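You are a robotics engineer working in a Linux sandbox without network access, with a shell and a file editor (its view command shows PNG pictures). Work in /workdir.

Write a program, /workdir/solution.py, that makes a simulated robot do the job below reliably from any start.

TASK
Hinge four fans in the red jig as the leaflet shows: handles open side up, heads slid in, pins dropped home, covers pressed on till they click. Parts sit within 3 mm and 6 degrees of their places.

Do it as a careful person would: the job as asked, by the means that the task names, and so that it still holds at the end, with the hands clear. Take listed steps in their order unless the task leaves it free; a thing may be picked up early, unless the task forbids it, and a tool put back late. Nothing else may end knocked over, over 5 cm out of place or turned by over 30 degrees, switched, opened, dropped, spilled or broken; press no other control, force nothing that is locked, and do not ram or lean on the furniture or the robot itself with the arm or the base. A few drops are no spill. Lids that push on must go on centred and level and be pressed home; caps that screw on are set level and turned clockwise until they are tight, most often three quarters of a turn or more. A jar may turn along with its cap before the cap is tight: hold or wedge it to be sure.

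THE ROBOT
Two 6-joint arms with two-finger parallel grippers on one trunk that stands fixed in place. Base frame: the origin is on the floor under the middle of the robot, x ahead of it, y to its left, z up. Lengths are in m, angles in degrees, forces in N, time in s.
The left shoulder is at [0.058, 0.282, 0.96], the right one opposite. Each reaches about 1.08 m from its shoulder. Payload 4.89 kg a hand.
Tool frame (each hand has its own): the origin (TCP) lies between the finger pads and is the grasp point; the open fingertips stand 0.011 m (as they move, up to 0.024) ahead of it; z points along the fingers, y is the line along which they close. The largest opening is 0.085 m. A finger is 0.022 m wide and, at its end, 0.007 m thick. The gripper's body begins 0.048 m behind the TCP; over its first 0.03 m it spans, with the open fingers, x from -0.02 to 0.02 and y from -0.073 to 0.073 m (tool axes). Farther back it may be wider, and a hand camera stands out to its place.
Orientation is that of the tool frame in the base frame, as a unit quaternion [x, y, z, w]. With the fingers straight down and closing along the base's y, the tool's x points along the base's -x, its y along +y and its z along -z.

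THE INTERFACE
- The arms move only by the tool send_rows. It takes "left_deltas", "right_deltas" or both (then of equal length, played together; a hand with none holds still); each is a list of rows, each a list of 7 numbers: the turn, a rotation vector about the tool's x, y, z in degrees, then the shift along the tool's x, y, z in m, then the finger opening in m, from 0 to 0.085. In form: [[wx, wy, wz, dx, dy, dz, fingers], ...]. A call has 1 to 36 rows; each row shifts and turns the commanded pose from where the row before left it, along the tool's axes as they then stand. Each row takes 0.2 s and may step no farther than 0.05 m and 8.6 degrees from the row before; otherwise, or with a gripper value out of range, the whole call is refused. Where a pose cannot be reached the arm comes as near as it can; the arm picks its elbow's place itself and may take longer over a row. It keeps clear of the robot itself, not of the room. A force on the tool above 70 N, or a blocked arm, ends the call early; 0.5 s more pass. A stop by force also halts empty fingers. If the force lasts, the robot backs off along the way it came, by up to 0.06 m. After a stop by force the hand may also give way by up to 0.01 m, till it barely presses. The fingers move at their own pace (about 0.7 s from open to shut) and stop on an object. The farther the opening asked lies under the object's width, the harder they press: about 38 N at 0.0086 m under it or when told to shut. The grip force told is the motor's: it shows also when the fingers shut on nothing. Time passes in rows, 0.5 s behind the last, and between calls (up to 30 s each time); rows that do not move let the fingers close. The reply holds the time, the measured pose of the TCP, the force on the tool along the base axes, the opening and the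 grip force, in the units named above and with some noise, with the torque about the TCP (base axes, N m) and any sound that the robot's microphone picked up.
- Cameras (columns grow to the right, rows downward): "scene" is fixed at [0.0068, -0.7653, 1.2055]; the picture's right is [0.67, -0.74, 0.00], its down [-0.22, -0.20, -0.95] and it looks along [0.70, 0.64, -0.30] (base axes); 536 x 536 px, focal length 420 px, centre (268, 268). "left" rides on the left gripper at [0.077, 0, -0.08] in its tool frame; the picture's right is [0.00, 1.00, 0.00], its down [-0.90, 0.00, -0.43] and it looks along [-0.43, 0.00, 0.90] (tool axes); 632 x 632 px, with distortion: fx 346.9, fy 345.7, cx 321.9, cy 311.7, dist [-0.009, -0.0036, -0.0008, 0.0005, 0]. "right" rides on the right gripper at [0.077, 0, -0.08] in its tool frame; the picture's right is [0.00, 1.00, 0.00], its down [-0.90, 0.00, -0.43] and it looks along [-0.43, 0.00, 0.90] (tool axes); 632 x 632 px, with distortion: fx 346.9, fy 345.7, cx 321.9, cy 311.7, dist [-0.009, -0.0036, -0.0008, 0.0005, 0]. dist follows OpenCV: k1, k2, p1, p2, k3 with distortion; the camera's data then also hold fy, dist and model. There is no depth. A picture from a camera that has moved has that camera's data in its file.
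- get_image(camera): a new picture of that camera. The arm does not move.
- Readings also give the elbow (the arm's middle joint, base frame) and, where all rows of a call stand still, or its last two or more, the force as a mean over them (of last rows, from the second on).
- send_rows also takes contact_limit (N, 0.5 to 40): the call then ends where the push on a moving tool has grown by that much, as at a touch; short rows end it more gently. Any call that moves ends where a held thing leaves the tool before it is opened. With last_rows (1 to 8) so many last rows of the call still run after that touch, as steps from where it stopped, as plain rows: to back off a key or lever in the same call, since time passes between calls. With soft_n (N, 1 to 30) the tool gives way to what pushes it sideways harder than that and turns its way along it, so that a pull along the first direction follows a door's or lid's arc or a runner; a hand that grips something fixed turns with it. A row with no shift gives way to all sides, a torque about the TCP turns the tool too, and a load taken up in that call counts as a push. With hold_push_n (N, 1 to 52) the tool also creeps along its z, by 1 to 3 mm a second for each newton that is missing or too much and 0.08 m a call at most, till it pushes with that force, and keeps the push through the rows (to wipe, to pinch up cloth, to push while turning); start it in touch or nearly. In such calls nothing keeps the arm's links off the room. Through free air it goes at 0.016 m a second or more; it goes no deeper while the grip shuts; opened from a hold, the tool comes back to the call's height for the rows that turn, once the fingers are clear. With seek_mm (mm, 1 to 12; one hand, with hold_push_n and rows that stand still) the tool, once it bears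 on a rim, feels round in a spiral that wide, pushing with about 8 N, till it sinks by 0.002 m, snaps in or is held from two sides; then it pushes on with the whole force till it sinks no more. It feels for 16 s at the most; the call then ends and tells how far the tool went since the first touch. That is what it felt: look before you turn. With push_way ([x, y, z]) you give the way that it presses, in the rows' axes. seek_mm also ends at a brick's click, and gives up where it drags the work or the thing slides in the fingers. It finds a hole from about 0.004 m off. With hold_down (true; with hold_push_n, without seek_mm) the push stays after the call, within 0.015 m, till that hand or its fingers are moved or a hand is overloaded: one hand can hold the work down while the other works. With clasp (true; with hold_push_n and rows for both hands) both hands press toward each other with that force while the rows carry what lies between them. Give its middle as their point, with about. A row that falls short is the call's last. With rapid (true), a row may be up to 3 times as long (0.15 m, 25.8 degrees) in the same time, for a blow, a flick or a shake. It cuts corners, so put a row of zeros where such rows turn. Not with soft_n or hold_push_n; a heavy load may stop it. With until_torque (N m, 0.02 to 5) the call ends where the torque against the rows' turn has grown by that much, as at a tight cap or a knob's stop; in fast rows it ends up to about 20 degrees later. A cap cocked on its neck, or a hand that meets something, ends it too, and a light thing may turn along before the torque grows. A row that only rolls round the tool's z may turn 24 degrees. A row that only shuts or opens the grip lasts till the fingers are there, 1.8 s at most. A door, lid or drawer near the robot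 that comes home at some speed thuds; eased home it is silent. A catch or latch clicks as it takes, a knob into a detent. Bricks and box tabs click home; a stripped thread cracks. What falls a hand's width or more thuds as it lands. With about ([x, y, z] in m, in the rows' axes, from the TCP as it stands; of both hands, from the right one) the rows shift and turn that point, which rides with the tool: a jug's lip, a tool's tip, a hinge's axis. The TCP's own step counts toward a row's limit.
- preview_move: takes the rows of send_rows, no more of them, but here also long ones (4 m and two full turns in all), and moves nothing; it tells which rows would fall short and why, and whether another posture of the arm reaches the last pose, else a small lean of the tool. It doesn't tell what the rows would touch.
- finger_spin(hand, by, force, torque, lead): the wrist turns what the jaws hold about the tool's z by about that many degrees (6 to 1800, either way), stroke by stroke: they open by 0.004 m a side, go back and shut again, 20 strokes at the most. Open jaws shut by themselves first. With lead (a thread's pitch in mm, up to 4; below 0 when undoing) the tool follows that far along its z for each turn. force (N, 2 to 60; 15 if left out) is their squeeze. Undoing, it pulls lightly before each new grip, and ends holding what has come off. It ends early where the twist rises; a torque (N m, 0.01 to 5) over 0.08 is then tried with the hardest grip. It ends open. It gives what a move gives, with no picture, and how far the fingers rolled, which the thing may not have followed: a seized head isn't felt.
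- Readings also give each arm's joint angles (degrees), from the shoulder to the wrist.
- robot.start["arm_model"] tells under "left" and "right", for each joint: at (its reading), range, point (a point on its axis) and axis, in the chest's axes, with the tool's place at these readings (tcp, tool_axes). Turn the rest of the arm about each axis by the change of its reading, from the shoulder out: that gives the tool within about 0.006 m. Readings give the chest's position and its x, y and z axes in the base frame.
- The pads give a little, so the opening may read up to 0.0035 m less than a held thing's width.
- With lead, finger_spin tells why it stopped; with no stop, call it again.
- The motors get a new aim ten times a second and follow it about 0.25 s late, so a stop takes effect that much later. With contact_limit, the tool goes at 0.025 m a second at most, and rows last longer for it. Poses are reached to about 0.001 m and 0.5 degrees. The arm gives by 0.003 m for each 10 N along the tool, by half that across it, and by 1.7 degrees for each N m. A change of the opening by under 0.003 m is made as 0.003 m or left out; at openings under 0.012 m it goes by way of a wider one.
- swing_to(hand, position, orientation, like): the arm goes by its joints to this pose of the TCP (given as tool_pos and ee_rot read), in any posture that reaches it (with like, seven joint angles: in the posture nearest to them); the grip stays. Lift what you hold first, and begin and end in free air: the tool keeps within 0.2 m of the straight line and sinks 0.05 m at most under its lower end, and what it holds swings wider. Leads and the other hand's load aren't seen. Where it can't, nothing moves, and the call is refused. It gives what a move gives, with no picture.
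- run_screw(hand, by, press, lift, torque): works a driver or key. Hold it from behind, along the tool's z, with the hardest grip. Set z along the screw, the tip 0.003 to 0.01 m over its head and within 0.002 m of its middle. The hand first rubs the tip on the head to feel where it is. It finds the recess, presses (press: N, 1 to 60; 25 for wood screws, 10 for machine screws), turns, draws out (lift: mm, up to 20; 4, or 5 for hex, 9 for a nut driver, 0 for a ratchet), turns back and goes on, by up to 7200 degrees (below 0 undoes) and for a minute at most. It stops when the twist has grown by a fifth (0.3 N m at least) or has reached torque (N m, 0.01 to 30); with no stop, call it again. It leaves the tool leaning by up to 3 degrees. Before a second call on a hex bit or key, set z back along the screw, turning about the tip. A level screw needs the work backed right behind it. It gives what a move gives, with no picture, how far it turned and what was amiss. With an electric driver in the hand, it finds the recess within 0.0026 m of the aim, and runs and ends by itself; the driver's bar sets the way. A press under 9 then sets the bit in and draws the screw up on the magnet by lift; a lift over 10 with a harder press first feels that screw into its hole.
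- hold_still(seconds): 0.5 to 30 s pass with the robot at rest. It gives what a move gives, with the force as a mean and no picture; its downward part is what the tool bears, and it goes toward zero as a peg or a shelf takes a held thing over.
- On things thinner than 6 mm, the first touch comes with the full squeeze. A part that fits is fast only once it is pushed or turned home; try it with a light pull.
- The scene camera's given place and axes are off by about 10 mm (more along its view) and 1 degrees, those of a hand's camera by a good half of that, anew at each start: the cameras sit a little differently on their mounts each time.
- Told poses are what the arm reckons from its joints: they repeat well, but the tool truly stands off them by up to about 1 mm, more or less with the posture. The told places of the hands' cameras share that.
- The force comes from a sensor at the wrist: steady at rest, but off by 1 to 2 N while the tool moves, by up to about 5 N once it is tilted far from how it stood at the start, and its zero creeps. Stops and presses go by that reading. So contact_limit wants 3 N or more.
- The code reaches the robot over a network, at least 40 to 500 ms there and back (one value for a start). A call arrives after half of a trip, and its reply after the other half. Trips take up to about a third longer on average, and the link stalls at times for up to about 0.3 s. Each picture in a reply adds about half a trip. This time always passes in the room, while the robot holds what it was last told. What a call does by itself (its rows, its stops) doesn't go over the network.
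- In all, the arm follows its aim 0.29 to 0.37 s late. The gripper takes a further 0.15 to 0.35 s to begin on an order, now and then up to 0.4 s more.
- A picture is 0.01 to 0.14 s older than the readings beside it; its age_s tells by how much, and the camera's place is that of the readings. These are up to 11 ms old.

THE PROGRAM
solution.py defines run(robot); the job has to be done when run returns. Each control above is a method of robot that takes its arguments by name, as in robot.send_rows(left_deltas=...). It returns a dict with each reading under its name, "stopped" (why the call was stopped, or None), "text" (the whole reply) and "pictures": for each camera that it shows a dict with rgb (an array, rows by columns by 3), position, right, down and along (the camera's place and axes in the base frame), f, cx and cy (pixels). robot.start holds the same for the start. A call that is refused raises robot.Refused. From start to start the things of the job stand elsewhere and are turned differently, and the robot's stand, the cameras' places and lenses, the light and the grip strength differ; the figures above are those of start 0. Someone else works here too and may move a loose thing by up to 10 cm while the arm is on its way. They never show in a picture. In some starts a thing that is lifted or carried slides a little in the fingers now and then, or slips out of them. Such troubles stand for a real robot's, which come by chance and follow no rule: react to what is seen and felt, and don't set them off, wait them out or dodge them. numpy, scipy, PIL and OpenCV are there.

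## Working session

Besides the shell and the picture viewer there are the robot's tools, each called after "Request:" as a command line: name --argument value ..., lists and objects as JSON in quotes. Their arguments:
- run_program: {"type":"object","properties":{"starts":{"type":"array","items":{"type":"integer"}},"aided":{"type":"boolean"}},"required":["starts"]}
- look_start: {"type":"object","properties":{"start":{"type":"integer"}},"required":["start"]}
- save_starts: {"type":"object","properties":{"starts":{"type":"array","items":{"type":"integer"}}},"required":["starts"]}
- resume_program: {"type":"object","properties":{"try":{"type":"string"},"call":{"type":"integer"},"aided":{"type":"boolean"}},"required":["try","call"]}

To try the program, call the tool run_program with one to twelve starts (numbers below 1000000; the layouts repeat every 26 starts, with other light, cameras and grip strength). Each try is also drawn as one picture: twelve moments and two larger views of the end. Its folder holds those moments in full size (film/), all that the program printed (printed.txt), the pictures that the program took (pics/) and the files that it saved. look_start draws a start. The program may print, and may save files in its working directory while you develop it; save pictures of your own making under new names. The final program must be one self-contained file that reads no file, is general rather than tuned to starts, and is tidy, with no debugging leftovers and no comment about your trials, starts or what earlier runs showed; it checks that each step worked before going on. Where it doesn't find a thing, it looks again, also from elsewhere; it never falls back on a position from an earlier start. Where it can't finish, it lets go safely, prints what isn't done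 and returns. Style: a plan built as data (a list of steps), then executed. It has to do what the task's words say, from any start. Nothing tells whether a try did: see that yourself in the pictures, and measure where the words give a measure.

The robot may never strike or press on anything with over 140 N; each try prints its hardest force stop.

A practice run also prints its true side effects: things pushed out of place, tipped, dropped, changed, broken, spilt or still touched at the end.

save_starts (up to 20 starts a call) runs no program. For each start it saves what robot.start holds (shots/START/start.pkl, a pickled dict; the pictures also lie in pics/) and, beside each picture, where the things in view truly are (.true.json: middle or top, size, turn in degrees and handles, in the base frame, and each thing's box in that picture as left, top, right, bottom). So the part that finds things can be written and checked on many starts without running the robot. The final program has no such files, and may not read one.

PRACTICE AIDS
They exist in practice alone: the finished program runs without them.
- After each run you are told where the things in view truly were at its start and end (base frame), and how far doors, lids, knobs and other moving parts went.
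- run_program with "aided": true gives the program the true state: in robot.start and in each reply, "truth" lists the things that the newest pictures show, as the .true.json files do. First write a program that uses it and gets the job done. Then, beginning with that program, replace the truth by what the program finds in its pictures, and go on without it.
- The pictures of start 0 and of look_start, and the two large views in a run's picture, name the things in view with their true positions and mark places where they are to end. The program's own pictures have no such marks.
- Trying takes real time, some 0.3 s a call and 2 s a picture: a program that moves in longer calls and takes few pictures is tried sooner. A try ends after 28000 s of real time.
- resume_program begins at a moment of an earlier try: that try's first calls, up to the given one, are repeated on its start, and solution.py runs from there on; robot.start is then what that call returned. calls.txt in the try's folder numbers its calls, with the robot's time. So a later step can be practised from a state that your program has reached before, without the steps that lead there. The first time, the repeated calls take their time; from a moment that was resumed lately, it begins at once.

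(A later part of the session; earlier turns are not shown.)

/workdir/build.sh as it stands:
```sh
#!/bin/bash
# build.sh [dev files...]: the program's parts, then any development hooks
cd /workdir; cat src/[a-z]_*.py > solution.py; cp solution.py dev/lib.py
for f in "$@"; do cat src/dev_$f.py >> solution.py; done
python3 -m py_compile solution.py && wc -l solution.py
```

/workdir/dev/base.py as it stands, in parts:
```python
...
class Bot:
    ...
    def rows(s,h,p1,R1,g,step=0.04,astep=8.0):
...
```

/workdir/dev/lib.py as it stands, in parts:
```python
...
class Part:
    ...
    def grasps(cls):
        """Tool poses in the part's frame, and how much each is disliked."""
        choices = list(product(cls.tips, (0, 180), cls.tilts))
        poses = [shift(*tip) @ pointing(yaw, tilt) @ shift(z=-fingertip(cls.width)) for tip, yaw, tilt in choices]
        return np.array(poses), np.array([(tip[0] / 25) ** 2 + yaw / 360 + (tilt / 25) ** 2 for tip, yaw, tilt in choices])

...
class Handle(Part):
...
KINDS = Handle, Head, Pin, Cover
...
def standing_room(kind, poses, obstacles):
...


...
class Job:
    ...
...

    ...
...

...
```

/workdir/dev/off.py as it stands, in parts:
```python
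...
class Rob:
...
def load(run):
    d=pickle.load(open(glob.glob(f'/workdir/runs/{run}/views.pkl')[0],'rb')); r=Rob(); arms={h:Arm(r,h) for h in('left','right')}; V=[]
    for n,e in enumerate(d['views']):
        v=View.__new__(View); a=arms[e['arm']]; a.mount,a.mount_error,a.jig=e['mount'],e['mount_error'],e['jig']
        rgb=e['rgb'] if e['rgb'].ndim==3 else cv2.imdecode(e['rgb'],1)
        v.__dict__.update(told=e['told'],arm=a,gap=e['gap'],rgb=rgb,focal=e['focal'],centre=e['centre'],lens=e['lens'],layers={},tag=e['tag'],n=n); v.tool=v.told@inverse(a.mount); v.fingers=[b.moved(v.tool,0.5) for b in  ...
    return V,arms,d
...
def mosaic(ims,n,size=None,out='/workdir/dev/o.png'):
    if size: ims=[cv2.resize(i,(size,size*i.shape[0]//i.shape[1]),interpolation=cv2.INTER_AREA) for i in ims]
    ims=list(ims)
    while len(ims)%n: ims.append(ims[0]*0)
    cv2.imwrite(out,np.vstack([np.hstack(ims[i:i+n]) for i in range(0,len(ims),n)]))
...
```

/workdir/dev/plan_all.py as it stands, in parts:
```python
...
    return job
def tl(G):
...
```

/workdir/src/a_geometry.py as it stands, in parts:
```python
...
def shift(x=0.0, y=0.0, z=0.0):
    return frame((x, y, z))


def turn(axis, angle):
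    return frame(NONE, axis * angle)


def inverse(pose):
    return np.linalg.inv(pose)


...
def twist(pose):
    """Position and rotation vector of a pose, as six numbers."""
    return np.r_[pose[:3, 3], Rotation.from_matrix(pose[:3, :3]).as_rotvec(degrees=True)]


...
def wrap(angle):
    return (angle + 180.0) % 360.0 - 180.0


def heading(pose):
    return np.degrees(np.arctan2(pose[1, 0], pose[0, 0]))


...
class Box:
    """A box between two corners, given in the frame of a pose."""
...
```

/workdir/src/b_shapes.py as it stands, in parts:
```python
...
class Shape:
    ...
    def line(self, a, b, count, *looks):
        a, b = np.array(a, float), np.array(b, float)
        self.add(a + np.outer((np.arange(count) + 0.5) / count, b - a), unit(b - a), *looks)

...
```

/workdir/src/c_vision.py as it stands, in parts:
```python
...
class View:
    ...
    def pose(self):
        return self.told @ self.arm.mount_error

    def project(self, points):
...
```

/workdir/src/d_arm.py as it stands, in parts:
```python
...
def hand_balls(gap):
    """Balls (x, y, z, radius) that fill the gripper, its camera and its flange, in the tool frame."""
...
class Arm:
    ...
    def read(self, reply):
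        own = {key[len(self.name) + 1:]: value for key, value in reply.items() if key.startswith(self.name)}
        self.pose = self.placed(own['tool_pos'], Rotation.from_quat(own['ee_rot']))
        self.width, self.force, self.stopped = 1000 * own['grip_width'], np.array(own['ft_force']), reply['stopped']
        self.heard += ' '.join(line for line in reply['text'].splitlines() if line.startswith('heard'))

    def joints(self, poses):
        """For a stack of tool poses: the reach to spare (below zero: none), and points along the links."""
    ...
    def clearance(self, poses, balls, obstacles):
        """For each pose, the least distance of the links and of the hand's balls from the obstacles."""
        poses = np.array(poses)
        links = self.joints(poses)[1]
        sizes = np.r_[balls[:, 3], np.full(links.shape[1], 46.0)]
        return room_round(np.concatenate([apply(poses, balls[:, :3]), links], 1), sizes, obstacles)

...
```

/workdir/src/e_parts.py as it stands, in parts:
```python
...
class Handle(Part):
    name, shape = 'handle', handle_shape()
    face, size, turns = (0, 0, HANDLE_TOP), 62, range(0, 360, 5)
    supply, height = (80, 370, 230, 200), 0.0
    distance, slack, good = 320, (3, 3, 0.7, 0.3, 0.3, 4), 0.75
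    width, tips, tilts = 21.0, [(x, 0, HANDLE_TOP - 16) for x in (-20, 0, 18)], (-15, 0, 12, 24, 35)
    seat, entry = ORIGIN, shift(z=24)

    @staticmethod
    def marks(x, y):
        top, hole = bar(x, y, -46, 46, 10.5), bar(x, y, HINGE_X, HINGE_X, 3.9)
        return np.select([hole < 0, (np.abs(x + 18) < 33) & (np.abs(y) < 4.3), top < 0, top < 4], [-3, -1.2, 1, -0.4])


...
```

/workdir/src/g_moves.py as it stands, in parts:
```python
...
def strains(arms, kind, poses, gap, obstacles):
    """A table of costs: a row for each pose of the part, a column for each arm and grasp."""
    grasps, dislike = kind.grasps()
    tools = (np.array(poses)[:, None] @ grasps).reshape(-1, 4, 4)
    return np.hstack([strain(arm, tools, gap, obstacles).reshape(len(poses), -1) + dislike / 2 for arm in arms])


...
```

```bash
    """For each pose on the bench, how far the part would stand from other things and from the edge."""
    points = apply(np.array(poses), kind.hull())
    beside = room_round(points, 0.0, [box for box in obstacles if box.corners[:, 2].max() > 1])
    return np.minimum(beside, points[..., 0].min(1) - BENCH_EDGE - 8)


def free_spots(kind, obstacles):
    """Poses on the bench between the arms in which a part can be set down."""
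    poses = shift(10, 260, kind.height) @ grid(span(135, 27), span(216, 27), [0], [0], [0], range(0, 360, 30))
    return poses[standing_room(kind, poses, obstacles) > 14]


def ways_to_take(arms, part, obstacles, others):
    """Poses in which the jaws can get the part, with their openings and a table of costs.

    A handle that lies beyond a square grasp is taken askew, so that the closing jaws turn it.
    """
    kind, opening = type(part), part.width + 10
    starts = [part.pose @ turn(Z, spin) for spin in kind.spins]
    table = strains(arms, kind, starts, opening, obstacles)
    if kind is not Handle or np.isfinite(table).any():
        return starts, [opening] * len(starts), table
    openings, centred = [opening], np.tile(np.abs(apply(kind.grasps()[0], [fingertip(kind.width) * Z])[:, 0, 0]) < 1, 2)
    for skew in (-20, 20, -30, 30, -40, 40, -48, 48, -55, 55):
        swept = [part.pose @ turn(Z, angle) for angle in np.linspace(0, skew, 6)]
        if standing_room(kind, swept, others).min() > 2:
            starts.append(swept[-1])
            openings.append(min(opening + abs(skew), OPEN))
            row = strains(arms, kind, swept[-1:], openings[-1], obstacles) + abs(skew) / 8
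            table = np.vstack([table, np.where(centred, row, np.inf)])
    return starts, openings, table


def choose_move(arms, parts, seat, obstacles_but):
    """The first carry of the easiest way to bring one of the parts to the seat; None if there is no way."""
    kind, obstacles = type(parts[0]), obstacles_but()
    grasps, opening = kind.grasps()[0], kind.width + 10
    takes = [ways_to_take(arms, part, obstacles, obstacles_but(part)) for part in parts]

    def best(ends, onward, final):
        moves = []
        for part, (starts, openings, table) in zip(parts, takes):
            column = (table.min(0) + onward.min(0)).argmin()
            first, last = table[:, column].argmin(), onward[:, column].argmin()
            moves.append(Move(table[first, column] + onward[last, column], part, arms[column // len(grasps)],
                              grasps[column % len(grasps)], starts[first], openings[first], ends[last], final))
        move = min(moves, key=lambda move: move.cost)
        return move if np.isfinite(move.cost) else None

    seats = [seat @ turn(Z, spin) for spin in kind.spins]
    at_seat = np.maximum(*(strains(arms, kind, [pose @ offset for pose in seats], opening, obstacles)
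                           for offset in (kind.held_to, shift(kind.entry[0, 3]) @ kind.held_to)))
    at_seat += np.abs(kind.spins)[:, None] / 25
    move = best(seats, at_seat, True)
    spots = free_spots(kind, obstacles) if move is None and kind is Handle else []
    if len(spots):
        at_spot = strains(arms, kind, spots, opening, obstacles) + STAGE_COST / 2
        to_go = (at_spot + at_seat.min(0)).min(1, keepdims=True)
        to_go = np.minimum(to_go, (at_spot + (at_spot + to_go).min(0)).min(1, keepdims=True))
        move = best(spots, at_spot + to_go, False)
    return move


E
cat > src/h_job.py <<'E'
# ---------------------------------------------------------------------------- the job

# What stands about the jig and is to be left alone.
SURROUNDINGS = [
    Box((BENCH_EDGE, -2000, -40), (1500, 2000, 0)),                                 # the bench
    Box((-4, -182, 0), (8, 250, 305), shift(174, 0, 4) @ turn(Y, 30)),              # the leaflet
    Box((174, -178, 0), (370, 246, 9)),                                             # its foot
    Box((-32, 558, 0), (52, 680, 172)), Box((-20, 565, 160), (40, 692, 280)),       # the spray bottle
    Box((305, 250, 0), (390, 450, 20)), Box((415, -600, 0), (600, 600, 270)),       # boxes and cartons
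    Box((165, 520, 0), (370, 770, 65)),                                             # finished fans
    Box((250, -400, 0), (440, -170, 28)),                                           # the scale
]
UNSEEN = Box((BENCH_EDGE, -2000, 0), (1500, 2000, 70))      # holds all the parts before they are found
JIG_VIEWS = (300, 0, 0), (270, 0, 30), (260, 45, 10), (250, -40, -12), (260, -45, 30), (250, -90, 5), (250, -130, 10)


class Job:
    """What is known of the bench, and the steps that the arms can take there."""

    def __init__(self, robot):
        self.arms = self.right, self.left = Arm(robot, 'right'), Arm(robot, 'left')
        self.fixed = [UNSEEN]
        self.parts, self.surveyed = [], set()

    def obstacles(self, *but):
        unseen = [UNSEEN] if len(self.surveyed) < len(KINDS) else []
        held = [arm.load for arm in self.arms]
        return self.fixed + unseen + self.part_boxes(0.0, *but, *held)

    def part_boxes(self, margin, *but):
        return [box for part in self.parts if part not in but for box in part.boxes(margin)]

    def loose(self, kind):
        return [part for part in self.parts if isinstance(part, kind) and part.lane is None]

    def mounted(self, kind, lane):
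        return next((part for part in self.parts if isinstance(part, kind) and part.lane == lane), None)

    def go(self, arm, goal):
        """Take one arm to the goal, with the other out of its way."""
        for other in self.arms:
            if other is not arm and apart(other.pose, other.home)[0] > 20:
                other.travel(other.home, self.obstacles())
        arm.travel(goal, self.obstacles())

    def look_from(self, arm, pose):
        """A list of the picture from this pose; empty if there is no room for the hand there."""
        arm.gap = OPEN
        if arm.clearance([pose], arm.bulk(), self.obstacles())[0] < ROOM or not arm.route(pose, self.obstacles()):
            return []
        self.go(arm, pose)
        return [arm.look()]

    # ------------------------------------------------------------------------ looking round

    def park(self):
        for arm in self.arms:
            arm.travel(arm.home, self.obstacles())

    def find_jig(self):
        views = []
        for x, y in ((620, -170), (640, -400), (640, 60), (500, -170)):
            views += self.look_from(self.right, shift(x, y, 360) @ pointing())
            jig = spot_jig(views)
            if jig is not None:
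                for arm in self.arms:
                    arm.reckon_from(jig)
                self.fixed = SURROUNDINGS + JIG.solids
                return
        raise Trouble('the jig is not to be seen')

    def measure_jig(self, name):
        arm, views = getattr(self, name), []
        arm.look()
        for nearer in (0, 30):
            for distance, yaw, tilt in JIG_VIEWS:
                target = np.array([20, arm.side * 50, 10])
                views += self.look_from(arm, arm.viewpoint(target, distance - nearer, arm.side * yaw, tilt))
            if calibrate(arm, views):
                return
        raise Trouble(f'the {name} camera does not show the jig well')

    def survey(self, kind):
        """Find the loose parts of a kind, looking from more places and farther afield until none is missing."""
        x, y, half_x, half_y = kind.supply
        arm = self.left if y > LANES[0] else self.right
        seated = [part for part in self.parts if isinstance(part, kind) and part.lane is not None]
        views, found = [], []
        for count, (dx, dy, yaw, tilt) in enumerate(((0.15, -0.25, 0, 5), (-0.15, 0.25, 0, -10), (0.5, 0, -30, 15),
                                                     (-0.5, 0, 30, -15), (0, 0.9, 0, 0), (0, -0.9, 0, 0))):
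            target = np.array([x + dx * half_x, y + dy * half_y, kind.height])
            views += self.look_from(arm, arm.viewpoint(target, kind.distance, yaw, tilt))
            if len(views) >= 2:
                wider = 100 * (count > 2)
                found = find_parts(kind, views, (x, y, half_x + wider, half_y + wider), seated)
                if len(found + seated) >= len(LANES):
                    break
        self.parts = [part for part in self.parts if part not in self.loose(kind)] + found[:len(LANES) - len(seated)]
        if kind not in self.surveyed:
            self.fixed = self.fixed + [box.moved(part.pose) for part in self.loose(kind) for box in kind.stand]
        self.surveyed.add(kind)

    def see(self, part, view):
        """Bring the part's pose up to date from a picture in which it is expected."""
        found = part.fitted(part.pose, [view], self.part_boxes(0.5, part))
        if found.score < 0.85 * part.good:
            raise Trouble(f'the {part.name} is not where it was')
        part.pose = found.pose

    # ------------------------------------------------------------------------ handling

    def take(self, move):
        arm, part, planned = move.arm, move.part, move.part.pose
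        arm.gap = move.opening
        self.go(arm, move.start @ move.grasp @ shift(z=-BACK_OFF))
        self.see(part, arm.look())
        if apart(planned, part.pose)[0] > 5:
            raise Trouble(f'the {part.name} has moved')
        start = part.pose @ inverse(planned) @ move.start
        arm.slide(start @ move.grasp @ shift(z=-28))
        if not arm.slide(start @ move.grasp, step=5, rest=1, contact_limit=8):
            raise Trouble(f'the fingers met something on their way to the {part.name}')
        arm.set_fingers(part.width - 9)
        if abs(arm.width - part.width) > 2.5:
            raise Trouble(f'the fingers did not get the {part.name}')
        arm.load, arm.grasp = part, move.grasp
        part.pose = start

    def measure_load(self, arm, view):
        """Find how the part now sits between the pads."""
        part, slack, reaches = arm.load, np.array([4, 0.7, 4, 1.5, 5, 1.0]), (7, 5, 3, 2, 1.5, 1.5)
        guess = view.tool @ inverse(arm.grasp)
        found = fit(part.shape, guess, [view], slack, reaches)
        slipped = hunt(part.shape, guess, [view], grid(span(12, 1.5), [0], span(9, 1.5), [0], span(20, 2), [0]))
        slipped = fit(part.shape, slipped, [view], slack, reaches[2:])
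        if slipped.score > found.score + 0.08:
            found = slipped
        if found.score < 0.5:
            raise Trouble(f'the {part.name} is not to be seen in the fingers')
        arm.grasp, part.pose = inverse(found.pose) @ view.tool, found.pose

    def present(self, arm, end, entry, lane=None):
        """Hold the part before its place and measure both in one picture. Gives the place as seen."""
        self.go(arm, end @ entry @ arm.grasp)
        view = arm.look()
        self.measure_load(arm, view)
        if lane is None:
            return end
        handle = self.mounted(Handle, lane)
        if handle is None:
            slack = np.array([1, 1, 0.5, 0.1, 0.1, 0.2])
            return fit(JIG, ORIGIN, [view], slack, (3, 2, 1.5), self.part_boxes(1.0)).pose @ end
        before = handle.pose
        self.see(handle, view)
        return handle.pose @ inverse(before) @ end

    def ease(self, arm, pose, force=6.0):
        """Move the held part gently to the pose, or until it touches. Gives what is left, in the pose's axes."""
        arm.slide(pose @ arm.grasp, step=4, rest=1, contact_limit=force)
        if arm.width < arm.load.width - 2.5:
            raise Trouble(f'the {arm.load.name} has slipped out of the fingers')
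        arm.load.pose = arm.pose @ inverse(arm.grasp)
        return twist(inverse(pose) @ arm.load.pose)[:3]

    def let_go(self, arm):
        """Open the fingers and draw them back."""
        part, arm.load = arm.load, None
        arm.set_fingers(part.width + 10)
        arm.slide(arm.drawn_in(arm.aim @ shift(z=-BACK_OFF)), rest=2)

    def press(self, point, force):
        """Press straight down on a point with the shut fingertips. Gives the arm and the height reached."""
        tools = np.array([shift(*point) @ pointing(0, tilt) @ shift(-8 * (tilt > 0), 0, -fingertip(0))
                          for tilt in (0, 8, 16)])
        costs = np.array([strain(arm, shift(z=8) @ tools, 0, self.obstacles()) + (0, 1, 2)
                          + 2 * (apart(arm.pose, arm.home)[0] < 20) for arm in self.arms])
        row, column = np.unravel_index(costs.argmin(), costs.shape)
        arm, tool = self.arms[row], tools[column]
        arm.gap = 0.0
        self.go(arm, shift(z=9) @ tool)
        arm.slide(shift(z=-3) @ tool, step=3, contact_limit=4)
        arm.play([], rest=10, hold_push_n=force, push_way=list(map(float, -tool[2, :3])))
        height = point[2] + arm.pose[2, 3] - tool[2, 3]
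        arm.slide(shift(z=30) @ arm.aim, rest=2)
        return height

    # ------------------------------------------------------------------------ the four steps of a fan

    def fetch(self, kind, lane):
        """Get a part into a hand that can mount it in the lane, setting it down between the arms if need be."""
        handle = self.mounted(Handle, lane)
        seat = shift(0, lane, POCKET_FLOOR) if handle is None else handle.pose @ kind.seat
        for _ in range(5):
            if not self.loose(kind):
                raise Trouble(f'no loose {kind.name} is to be seen')
            move = choose_move(self.arms, self.loose(kind), seat, self.obstacles)
            if move is None:
                break
            self.take(move)
            if move.final:
                return move.arm, move.part, self.present(move.arm, move.end, kind.entry, lane)
            self.present(move.arm, move.end, shift(z=14))
            self.ease(move.arm, shift(z=-1.5) @ move.end)
            self.let_go(move.arm)
            move.part.pose = move.end
        raise Trouble(f'no {kind.name} can be brought to the lane')

    def seat_handle(self, lane):
        arm, handle, seat = self.fetch(Handle, lane)
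        self.ease(arm, seat @ shift(z=15))
        if self.ease(arm, seat @ shift(z=-1), 10)[2] > 7:
            raise Trouble('the handle does not enter its pocket')
        self.let_go(arm)
        handle.pose = seat
        self.see(handle, arm.look())
        if not sits(handle.pose, seat, 1.8, 1.5):
            raise Trouble('the handle does not lie in its pocket')
        handle.lane = lane

    def slide_head(self, lane):
        arm, head, seat = self.fetch(Head, lane)
        self.ease(arm, seat @ shift(24, 0, 12))
        if self.ease(arm, seat @ shift(24, 0, 0.5))[2] > 1.5:
            raise Trouble('the head does not go between the rails')
        left = self.ease(arm, seat @ shift(-3, 0, 0.5), 5)
        if left[0] > 4.2:
            raise Trouble('the lug does not go into the fork')
        self.let_go(arm)
        view, handle = arm.look(), self.mounted(Handle, lane)
        self.see(handle, view)
        head.pose = seat = handle.pose @ Head.seat
        self.see(head, view)
        if not sits(head.pose @ shift(*LUG_HOLE), seat @ shift(*LUG_HOLE), 1.6, 4):
            raise Trouble('the holes of lug and fork do not line up')
        head.lane = lane

    def drop_pin(self, lane):
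        arm, pin, seat = self.fetch(Pin, lane)
        self.ease(arm, seat @ shift(z=PIN_LENGTH + 1.5))
        if self.ease(arm, seat @ Pin.held_to, 5)[2] > 4:
            raise Trouble('the pin does not go in')
        self.let_go(arm)
        pin.pose = seat
        if self.press(seat[:3, 3], 8) > seat[2, 3] + 1.5:
            raise Trouble('the pin stands proud')
        pin.lane = lane

    def press_cover(self, lane):
        arm, cover, seat = self.fetch(Cover, lane)
        for each in self.arms:
            each.heard = ''
        arm.slide(seat @ shift(z=12) @ arm.grasp)
        self.ease(arm, seat @ shift(z=5))
        if self.ease(arm, seat, 4)[2] > 2.6:
            raise Trouble('the cover does not go down on the handle')
        self.let_go(arm)
        cover.pose = seat
        for force in (30, 50):
            self.press(seat[:3, 3], force)
            if any('snap' in each.heard or 'click' in each.heard for each in self.arms):
                cover.lane = lane
                return
        raise Trouble('the cover does not click')


def sits(pose, seat, distance, angle):
    off = apart(pose, seat)
    return off[0] < distance and off[1] < angle


E
cat > src/i_run.py <<'E'
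# ---------------------------------------------------------------------------- the plan

PLAN = [
    (Job.park,), (Job.find_jig,),
    (Job.measure_jig, 'right'), (Job.survey, Pin), (Job.survey, Head),
    (Job.measure_jig, 'left'), (Job.survey, Cover), (Job.survey, Handle),
    *[(step, lane) for step in (Job.seat_handle, Job.slide_head, Job.drop_pin, Job.press_cover) for lane in LANES[::-1]],
    (Job.park,),
]


def run(robot):
    job = Job(robot)
    for step, *arguments in PLAN:
        try:
            step(job, *arguments)
        except Trouble as trouble:
            print('not done:', step.__name__, *arguments, trouble)
            return
E
cat > dev/plan_all.py <<'E'
from off import *
import time
J=pickle.load(open('jigs.pkl','rb'))
def world(s):
    job=Job(Rob(s)); T=truth(s); o=np.r_[J[s],760]
    for a in job.arms: a.reckon_from(shift(*J[s])); a.aim=a.pose=a.home
    job.fixed=SURROUNDINGS+JIG.solids; job.surveyed=set(KINDS)
    for k in KINDS:
        for c,yaw in T[k.name]:
            p=shift(*(c-o)[:2],k.height)@turn(Z,0 if k is Pin else yaw)@shift(11*(k is Head)); job.parts.append(k(p)); job.fixed=job.fixed+[b.moved(p) for b in k.stand]
    return job
def tl(G):
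    return round(np.degrees(np.arcsin(G[2,0]))*-1), round(G[0,3]), 'flip' if G[1,1]<0 else ''
if __name__=='__main__':
  for s in map(int,sys.argv[1:]):
    job=world(s); t0=time.time(); line=[]
    for k in KINDS:
        for lane in LANES[::-1]:
            seat=shift(0,lane,POCKET_FLOOR)@k.seat
            for _ in range(4):
                m=choose_move(job.arms,job.loose(k),seat,job.obstacles)
                if m is None: line.append(f'!!!NONE {k.name} {lane}'); break
                a=m.arm; a.gap=m.opening; hov=m.start@m.grasp@shift(z=-BACK_OFF); r1=a.route(hov,job.obstacles()); a.aim=m.start@m.grasp; a.load,a.grasp,a.width=m.part,m.grasp,k.width
                r2=a.route(m.end@(k.entry if m.final else shift(z=14))@m.grasp,job.obstacles()); a.load=None; a.aim=m.end@m.grasp@shift(z=-BACK_OFF)
                skew=round(wrap(heading(m.start)-heading(m.part.pose)))
                line.append(f"{k.name[:2]}:{a.name[0].upper()}{tl(m.grasp)[0]}{tl(m.grasp)[2]}"+(f' skew{skew}' if skew else '')+('' if m.final else f' ->({m.end[0,3]:.0f},{m.end[1,3]:.0f},{heading(m.end):.0f})')+f' c{m.cost:.1f}'+('' if r1 else ' !R1')+('' if r2 else ' !R2'))
                m.part.pose=m.end
                if m.final: m.part.lane=lane; break
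    print(s,J[s],f'{time.time()-t0:.0f}s',' | '.join(line))
E
./build.sh; cd dev; python3 plan_all.py 0 1 2
```

```text
1219 solution.py
0 (809, -170) 6s ha:R35 c3.1 | ha:L35 skew-30 c6.9 | ha:L12flip ->(-125,125,90) c7.3 | ha:R0 c0.5 | ha:L24flip ->(-125,98,90) c7.9 | ha:R0 c0.5 | he:R0 c0.6 | he:R8 c0.7 | he:R8 c0.8 | he:R15 c1.2 | pi:R8 c1.2 | pi:R8 c1.2 | pi:R8 c1.2 | pi:R8 c1.3 | co:R0 c0.9 | co:R5 c0.9 | co:R10 c1.1 | co:L5 c1.0
1 (809, -170) 7s ha:R24 c1.6 | ha:R24 c1.7 | ha:L24flip ->(-125,98,90) c7.9 | ha:R0 c0.5 | !!!NONE handle 135.0 | he:R0 c0.6 | he:R8 c0.7 | he:R8 c0.8 | he:R15 c1.2 | pi:R8 c1.2 | pi:R8 c1.2 | pi:R8 c1.2 | pi:R8 c1.2 | co:R0 c0.9 | co:R0 c0.9 | co:R5 c1.1 | co:L5 c0.6
2 (809, -220) 5s ha:R0 c0.6 | ha:R24 c1.7 | ha:L24 c1.7 | !!!NONE handle 135.0 | he:R0 c0.5 | he:R8 c0.7 | he:R8 c0.7 | he:R8 c1.0 | pi:R8 c1.2 | pi:R8 c1.2 | pi:R8 c1.2 | pi:R8 c1.2 | co:R0 c0.9 | co:R0 c0.9 | co:R5 c1.0 | co:L10 c0.7
```

```bash
cd /workdir; sed -i 's/(-15, 0, 12, 24, 35)/(-15, 0, 12, 24, 33, 41, 48)/' src/e_parts.py; ./build.sh; cd dev; (python3 plan_all.py $(seq 0 12) > p1.txt & python3 plan_all.py $(seq 13 25) > p2.txt; wait); cat p1.txt p2.txt | sed 's/ | he:.*co:\(.*\)co:\(.*\)/ .. co:\1co:\2/'; grep -c '!' p1.txt p2.txt; cat p1.txt p2.txt | grep -o '\(he\|pi\|co\):[^|]*' | awk '{print $1}' | sort | uniq -c | tr '\n' ' '
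```

```text
1219 solution.py
0 (809, -170) 13s ha:R33 c3.0 | ha:L33 skew-30 c6.7 | ha:L12flip ->(-125,125,90) c7.3 | ha:R0 c0.5 | ha:L24flip ->(-125,98,90) c7.9 | ha:R0 c0.5 .. co:R10 c1.1 | co:L5 c1.0
1 (809, -170) 16s ha:R24 c1.6 | ha:R24 c1.7 | ha:L24flip ->(-125,98,90) c7.9 | ha:R0 c0.5 | !!!NONE handle 135.0 .. co:R5 c1.1 | co:L5 c0.6
2 (809, -220) 9s ha:R0 c0.6 | ha:R24 c1.7 | ha:L24 c1.7 | !!!NONE handle 135.0 .. co:R5 c1.0 | co:L10 c0.7
3 (809, -270) 11s ha:R33 c2.8 | ha:L-15 ->(-125,98,90) c7.7 | ha:R0 c0.5 | ha:L33 c4.4 | ha:L33flip ->(-125,98,90) c9.5 | ha:R0 c0.5 .. co:R0 c0.8 | co:R0 c0.9
4 (809, -120) 3s ha:R24 c2.3 | ha:L24 c2.4 | ha:L12 c0.8 | ha:L24 skew-48 c8.3 .. co:L10 c1.1 | co:L0 c0.9
5 (809, -170) 8s ha:R24 c1.6 | ha:L24 c2.5 | ha:L12 c1.0 | !!!NONE handle 135.0 .. co:L10 c1.6 | co:L5 c0.6
6 (759, -270) 4s ha:R0 c0.7 | ha:R12 c1.3 | ha:R0 c1.5 | ha:L33 c2.5 .. co:R0 c0.8 | co:R0 c0.8
7 (759, -170) 9s ha:R12 c0.8 | ha:L24 c1.6 | ha:L12 c0.8 | ha:L24flip ->(-125,125,90) c7.9 | ha:R0 c0.5 .. co:L5 c1.0 | co:L0 c0.9
8 (759, -120) 4s ha:R12 c1.2 | ha:L12 c0.9 | ha:L24 c1.5 | ha:L24 c2.2 .. co:L0 c0.9 | co:L0 c0.8
9 (809, -270) 3s ha:R12 c0.8 | ha:R12 c0.8 | ha:R-15 c2.0 | ha:L33 skew40 c8.8 .. co:R0 c0.8 | co:R0 c0.9
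10 (809, -170) 6s ha:R12 c1.5 | ha:L24 c2.5 | ha:L24 c2.4 | ha:L-15 ->(-98,476,-30) c7.1 | ha:L0 c0.7 .. co:R5 c1.0 | co:L5 c1.0
11 (809, -120) 8s ha:R24 c2.5 | ha:L24 c1.6 | ha:L-15flip c2.3 | ha:L33flip ->(-98,476,150) c8.9 | ha:L0 c0.5 .. co:L10 c1.1 | co:L0 c0.9
12 (709, -170) 4s ha:R12 c0.8 | ha:R-15 c1.6 | ha:L0 c0.7 | ha:L24 c2.3 .. co:R0 c0.8 | co:L0 c0.8
13 (809, -120) 13s ha:R24 c2.7 | ha:L24 c1.6 | ha:L-15 ->(-125,476,90) c7.2 | ha:L12 c0.8 | !!!NONE handle 135.0 .. co:L10 c1.1 | co:L5 c0.5
14 (809, -120) 16s ha:R24 c2.6 | ha:L24 c1.6 | ha:L12flip ->(37,395,120) c7.7 | ha:L12 c0.8 | ha:L33flip skew-20 ->(-44,476,150) c12.0 | ha:L0 c0.5 .. co:L10 c1.1 | co:L0 c0.9
15 (759, -270) 11s ha:R0 c0.6 | ha:R12 c0.9 | ha:R24 c2.1 | ha:R41flip skew-30 ->(-125,98,90) c14.3 | ha:R0 c0.5 .. co:R0 c0.8 | co:R0 c0.9
16 (709, -220) 12s ha:R0 c0.5 | ha:R12 c0.7 | ha:L0 c0.8 | !!!NONE handle 135.0 .. co:R0 c0.8 | co:R0 c0.5
17 (759, -120) 9s ha:R-15 c1.6 | ha:L12 c0.9 | ha:L0flip c1.0 | !!!NONE handle 135.0 .. co:L0 c0.9 | co:L0 c0.5
18 (709, -220) 12s ha:R0 c0.5 | ha:R0 c0.7 | ha:R33 c4.2 | !!!NONE handle 135.0 .. co:R0 c0.8 | co:R0 c0.5
19 (809, -120) 7s ha:R24 c1.8 | ha:L24 c1.6 | ha:L24 c1.6 | ha:L41flip ->(10,260,90) c10.2 | ha:L0 c0.5 .. co:L10 c1.1 | co:L0 c0.9
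20 (809, -220) 5s ha:R24 c1.6 | ha:R33 c3.0 | ha:L24 skew20 c4.3 | ha:L33 skew-20 c4.8 .. co:R5 c1.0 | co:L10 c1.2
21 (759, -220) 9s ha:R12 c1.6 | ha:R24 c2.4 | ha:L24 c1.6 | ha:L33flip ->(-125,125,90) c9.2 | ha:R0 c0.5 .. co:R0 c0.9 | co:R0 c0.9
22 (809, -120) 8s ha:R33 c3.5 | ha:L24 c1.6 | ha:L12 c0.8 | ha:L-15 skew-30 ->(-98,476,-30) c11.1 | ha:L0 c0.5 .. co:L10 c1.1 | co:L0 c0.9
23 (759, -220) 6s ha:R12 c0.9 | ha:R-15 c1.5 | ha:L12 c0.9 | !!!NONE handle 135.0 .. co:R0 c0.8 | co:R5 c0.5
24 (759, -270) 8s ha:R12 c0.8 | ha:R12 c0.8 | !!!NONE handle 45.0 | !!!NONE handle 135.0 .. co:R0 c0.5 | co:R0 c0.5
25 (759, -120) 4s ha:R24 c1.9 | ha:L12 c0.9 | ha:L12 c1.4 | ha:L12flip skew-20 c4.3 .. co:L0 c0.9 | co:L0 c0.8
p1.txt:3
p2.txt:6
     13 co:L0       9 co:L10       6 co:L5      58 co:R0       2 co:R10      16 co:R5      44 he:R0      10 he:R15       7 he:R21      43 he:R8       7 pi:L8      97 pi:R8 
```

```bash
cd /workdir/dev; cat > why.py <<'E'
from plan_all import *
for s in (1,2,5,13,16,17,18,23,24):
    job=world(s); obs=job.obstacles()
    for p in job.loose(Handle):
        st,op,tab=ways_to_take(job.arms,p,[o for o in obs],job.obstacles(p))
        if np.isfinite(tab).any(): continue
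        print(s,J[s],'handle',p.pose[:2,3],round(heading(p.pose)))
        a=job.left; G=Handle.grasps()[0]; rows=[]
        for skew in (0,-20,20,-30,30,-40,40,-48,48,-55,55):
            sw=standing_room(Handle,[p.pose@turn(Z,x) for x in np.linspace(0,skew,6)],job.obstacles(p)).min()
            T=p.pose@turn(Z,skew)@G; sp=np.min([a.joints(t)[0] for t in (T,T@shift(z=-45),shift(z=35)@T)],0)
            for g in np.flatnonzero(sp>3):
                gap=min(31+abs(skew),85)
                c=[a.clearance([T[g],T[g]@shift(z=-45)],hand_balls(gap),[o]).min() for o in obs]; k=np.argmin(c)
                rows.append((c[k],skew,tl(G[g]),round(sp[g]),k,round(sw)))
        rows.sort(reverse=True); print('   ',[(round(r[0],1),)+r[1:] for r in rows[:4]])
E
python3 why.py
```

```text
1 (809, -170) handle [254. 345.] -111
    [(np.float64(-2.7), -48, (41, 16, 'flip'), 4, np.int64(61), -6), (np.float64(-5.5), -55, (41, 34, 'flip'), 30, np.int64(61), -6), (np.float64(-5.7), -55, (33, 31, 'flip'), 13, np.int64(61), -6), (np.float64(-6.0), -55, (41, 16, 'flip'), 15, np.int64(61), -6)]
2 (809, -220) handle [228. 395.] -83
    [(np.float64(-44.1), 55, (48, -38, ''), 91, np.int64(3), 22), (np.float64(-51.8), 48, (48, -38, ''), 84, np.int64(3), 25), (np.float64(-52.1), 48, (41, -16, ''), 54, np.int64(3), 25), (np.float64(-52.3), 48, (41, -36, ''), 72, np.int64(4), 25)]
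5 (809, -170) handle [223. 397.] 112
    [(np.float64(-25.0), 55, (48, 36, 'flip'), 109, np.int64(3), 25), (np.float64(-26.6), 48, (48, 36, 'flip'), 108, np.int64(3), 25), (np.float64(-34.0), 40, (48, 36, 'flip'), 103, np.int64(3), 27), (np.float64(-38.3), 55, (-15, 24, ''), 6, np.int64(4), 25)]
13 (809, -120) handle [212. 353.] -66
    [(np.float64(-4.6), 55, (12, -25, ''), 7, np.int64(61), 30), (np.float64(-7.0), 55, (24, 8, ''), 19, np.int64(4), 30), (np.float64(-8.4), 55, (48, -38, ''), 123, np.int64(3), 30), (np.float64(-8.7), 48, (12, -25, ''), 6, np.int64(4), 30)]
16 (709, -220) handle [227. 357.] -58
    [(np.float64(-3.1), 55, (0, -20, ''), 6, np.int64(61), 21), (np.float64(-4.6), 55, (12, -5, ''), 44, np.int64(4), 21), (np.float64(-4.6), 55, (12, -25, ''), 63, np.int64(61), 21), (np.float64(-5.0), 40, (0, -20, ''), 7, np.int64(4), 21)]
17 (759, -120) handle [208. 469.] -17
    [(np.float64(0.3), 55, (48, 0, ''), 108, np.int64(3), 8), (np.float64(-4.6), 55, (33, -33, ''), 113, np.int64(61), 8), (np.float64(-4.9), 55, (48, -38, ''), 133, np.int64(61), 8), (np.float64(-5.5), 55, (41, -36, ''), 127, np.int64(61), 8)]
18 (709, -220) handle [200. 472.] 152
    [(np.float64(-1.9), 20, (48, 36, 'flip'), 236, np.int64(61), 16), (np.float64(-5.0), 30, (48, 36, 'flip'), 228, np.int64(61), 16), (np.float64(-13.1), 20, (41, 34, 'flip'), 224, np.int64(3), 16), (np.float64(-13.1), -30, (12, 13, ''), 8, np.int64(4), -5)]
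23 (759, -220) handle [235. 463.] -73
    [(np.float64(2.3), -48, (41, -4, 'flip'), 6, np.int64(61), 0), (np.float64(0.9), -48, (33, 13, 'flip'), 4, np.int64(61), 0), (np.float64(0.3), -55, (41, -4, 'flip'), 21, np.int64(61), 0), (np.float64(-2.7), -48, (41, 16, 'flip'), 10, np.int64(61), 0)]
24 (759, -270) handle [158. 377.] 1
    [(np.float64(3.3), 48, (24, -10, ''), 34, np.int64(60), -10), (np.float64(3.2), 55, (12, -5, ''), 10, np.int64(60), -10), (np.float64(2.6), 55, (-15, -6, 'flip'), 13, np.int64(60), -10), (np.float64(2.2), 48, (-15, -6, 'flip'), 22, np.int64(61), -10)]
24 (759, -270) handle [190. 417.] -177
    [(np.float64(0.7), 48, (33, -7, 'flip'), 23, np.int64(61), -10), (np.float64(0.4), 55, (24, 10, 'flip'), 5, np.int64(61), -10), (np.float64(-0.6), 40, (33, -7, 'flip'), 38, np.int64(60), -10), (np.float64(-1.1), 55, (33, -7, 'flip'), 9, np.int64(61), -10)]
```

```bash
cd /workdir/dev; python3 - <<'E'
from off import *
r=Rob(0); m=r.start['arm_model']['left']
for k in m: print(k, m[k])
print(r.start['text'][-600:])
V,arms,d=load('010_start2'); J=arms['left'].jig
bs=[Box((-20,570,0),(40,668,165),J),Box((-7,578,165),(27,680,273),J)]
import off
def boxes(v,bs):
    im=v.rgb[:,:,::-1].copy()
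    for b in bs:
        c=b.corners
        q=v.project(c).round().astype(int)
        for i in range(8):
            for k in(1,2,4):
                if not i&k: cv2.line(im,tuple(q[i]),tuple(q[i|k]),(0,255,0),1,cv2.LINE_AA)
    return im[::-1,::-1].copy()
mosaic([boxes(v,bs) for v in (V[-1],V[-2],V[-4])],3)
E
```

```text
at [0.56, -0.38, 0.0, 99.59, 99.39, 89.89, 0.67]
range [[-170.0, 170.0], [-95.0, 112.0], [0.0, 0.0], [2.0, 164.0], [-66.0, 273.0], [-170.0, 170.0], [-175.0, 175.0]]
point [[0.06, 0.42, 0.0], [0.0587, 0.282, 0.0], [0.0587, 0.282, 0.0], [0.0571, 0.413, 0.425], [0.4441, 0.4092, 0.3622], [0.4428, 0.2823, 0.3622], [0.5431, 0.2811, 0.2625]]
axis [[0.0, 0.0, -1.0], [0.0098, 1.0, 0.0], [0.0, 0.0, 0.0], [0.0098, 1.0, 0.0], [-0.0098, -1.0, 0.0], [0.9999, -0.0098, 0.0031], [-0.0031, 0.002, 1.0]]
slides [False, False, False, False, False, False, False]
tcp [0.5436, 0.2808, 0.1205]
tool_axes [[-1.0, -0.0019, -0.0031], [-0.0019, 1.0, -0.002], [0.0031, -0.002, -1.0]]
t_force: [0.0, 0.0, 0.0]
left_ft_torque: [0.0, 0.0, 0.0]
left_grip_width: 0.0852
left_grip_force: 0.0
left_joint angles: [0.6, -0.4, 0.0, 99.6, 99.4, 89.9, 0.7]
left_elbow: [0.0569, 0.4129, 1.385]
right_tool_pos: [0.5463, -0.1264, 1.0917]
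right_ee_rot: [0.001, 1.0, 0.001, 0.001]
right_ft_force: [0.0, 0.0, 0.0]
right_ft_torque: [0.0, 0.0, 0.0]
right_grip_width: 0.0852
right_grip_force: 0.0
right_joint angles: [17.5, 8.4, 0.0, 88.4, 97.0, 90.0, 17.6]
right_elbow: [0.117, -0.3952, 1.38]
chest position: [0.0001, 0.0001, 0.9601]
chest axes: [[1.0, -0.0002, 0.0], [0.0002, 1.0, 0.0], [0.0, 0.0, 1.0]]
```

View /workdir/dev/o.png

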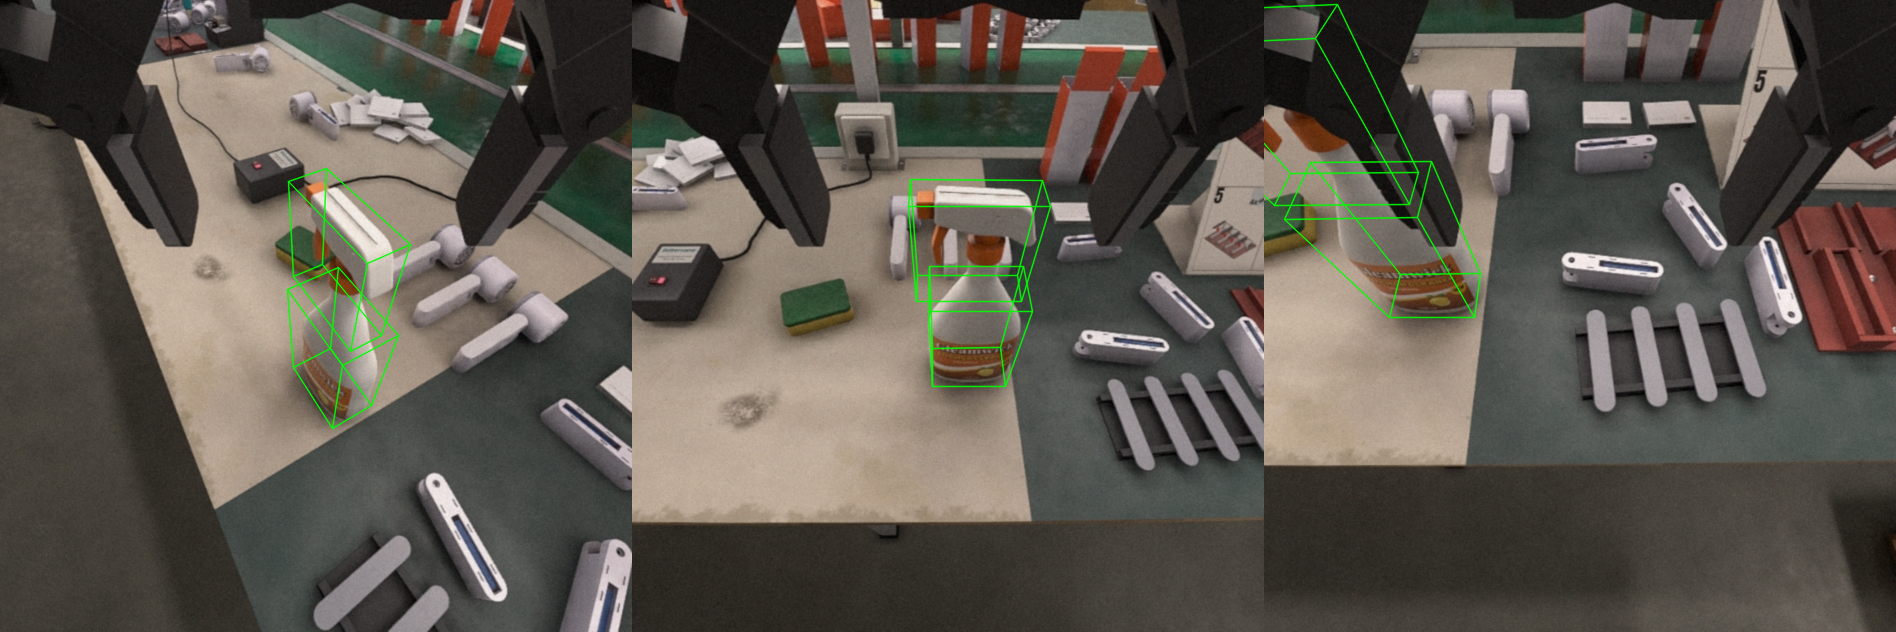

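```bash
cd /workdir; python3 - <<'E'
s=open('src/g_moves.py').read()
a=s.index("def ways_to_take"); b=s.index("def choose_move")
s=s[:a]+'''def ways_to_take(arms, part, obstacles):
    """Poses in which the jaws can get the part, with their openings and a table of costs.

    A handle that lies beyond a square grasp is taken with the hand leaning sideways.
    """
    kind, opening = type(part), part.width + 10
    starts = [part.pose @ turn(Z, spin) for spin in kind.spins]
    table, openings = strains(arms, kind, starts, opening, obstacles), [opening] * len(starts)
    if kind is Handle and not np.isfinite(table).any():
        middle = shift(z=kind.tips[0][2])
        for lean in (-7, 7, -13, 13, -18, 18, -23, 23, -28, 28, -33, 33):
            starts.append(part.pose @ middle @ turn(X, lean) @ inverse(middle))
            openings.append(opening + 0.55 * abs(lean))
            table = np.vstack([table, strains(arms, kind, starts[-1:], openings[-1], obstacles) + (lean / 10) ** 2])
    return starts, openings, table


'''+s[b:]
s=s.replace("def choose_move(arms, parts, seat, obstacles_but):","def choose_move(arms, parts, seat, obstacles):").replace("kind, obstacles = type(parts[0]), obstacles_but()","kind = type(parts[0])").replace(", obstacles, obstacles_but(part))",", obstacles)")
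open('src/g_moves.py','w').write(s)
s=open('src/h_job.py').read()
s=s.replace("seat, self.obstacles)","seat, self.obstacles())")
s=s.replace("""    Box((-32, 558, 0), (52, 680, 172)), Box((-20, 565, 160), (40, 692, 280)),       # the spray bottle
""","""    Box((-26, 564, 0), (46, 674, 165)), Box((-14, 577, 165), (34, 684, 278)),       # the spray bottle
""")
open('src/h_job.py','w').write(s)
s=open('dev/plan_all.py').read()
s=s.replace("seat,job.obstacles)","seat,job.obstacles())").replace("skew=round(wrap(heading(m.start)-heading(m.part.pose)))","skew=round(twist(inverse(m.part.pose)@m.start)[3])")
s=s.replace("for k in KINDS:\n        for lane","for k in KINDS[:1]:\n        for lane")
open('dev/plan_all.py','w').write(s)
E
./build.sh; cd dev; (python3 plan_all.py $(seq 0 12) > p1.txt & python3 plan_all.py $(seq 13 25) > p2.txt; wait); cat p1.txt p2.txt | sed 's/ha://g' | awk -F'|' '{o=substr($1,1,14); for(i=1;i<=NF;i++) if ($i ~ /skew|!/) o=o" |"$i; print o}'
```

```text
1215 solution.py
0 (809, -170)  | L24 skew-13 c5.4 
1 (809, -170)  | L-15 skew33 ->(-125,125,90) c18.1 
2 (809, -220)  | L0 skew28 ->(-125,152,90) c15.5 
3 (809, -270) 
4 (809, -120)  | L12 skew-13 c2.9
5 (809, -170)  | L0 skew-23 c6.9
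6 (759, -270) 
7 (759, -170) 
8 (759, -120) 
9 (809, -270)  | L-15flip skew23 c7.2
10 (809, -170)
11 (809, -120)
12 (709, -170)
13 (809, -120) | L12 skew18 c4.3 
14 (809, -120) | L24flip skew13 ->(-44,476,150) c10.9 
15 (759, -270) | L0 skew13 c3.0
16 (709, -220) | L0 skew7 c1.7
17 (759, -120) | L0 skew18 c4.4
18 (709, -220) | L12 skew-23 c6.9
19 (809, -120)
20 (809, -220) | L24 skew7 c2.2 
21 (759, -220)
22 (809, -120) | L12flip skew7 c3.9
23 (759, -220) | L12flip skew23 ->(10,260,90) c14.2 
24 (759, -270) | R12 skew18 c6.4 
25 (759, -120) | L12flip skew7 c2.2
```

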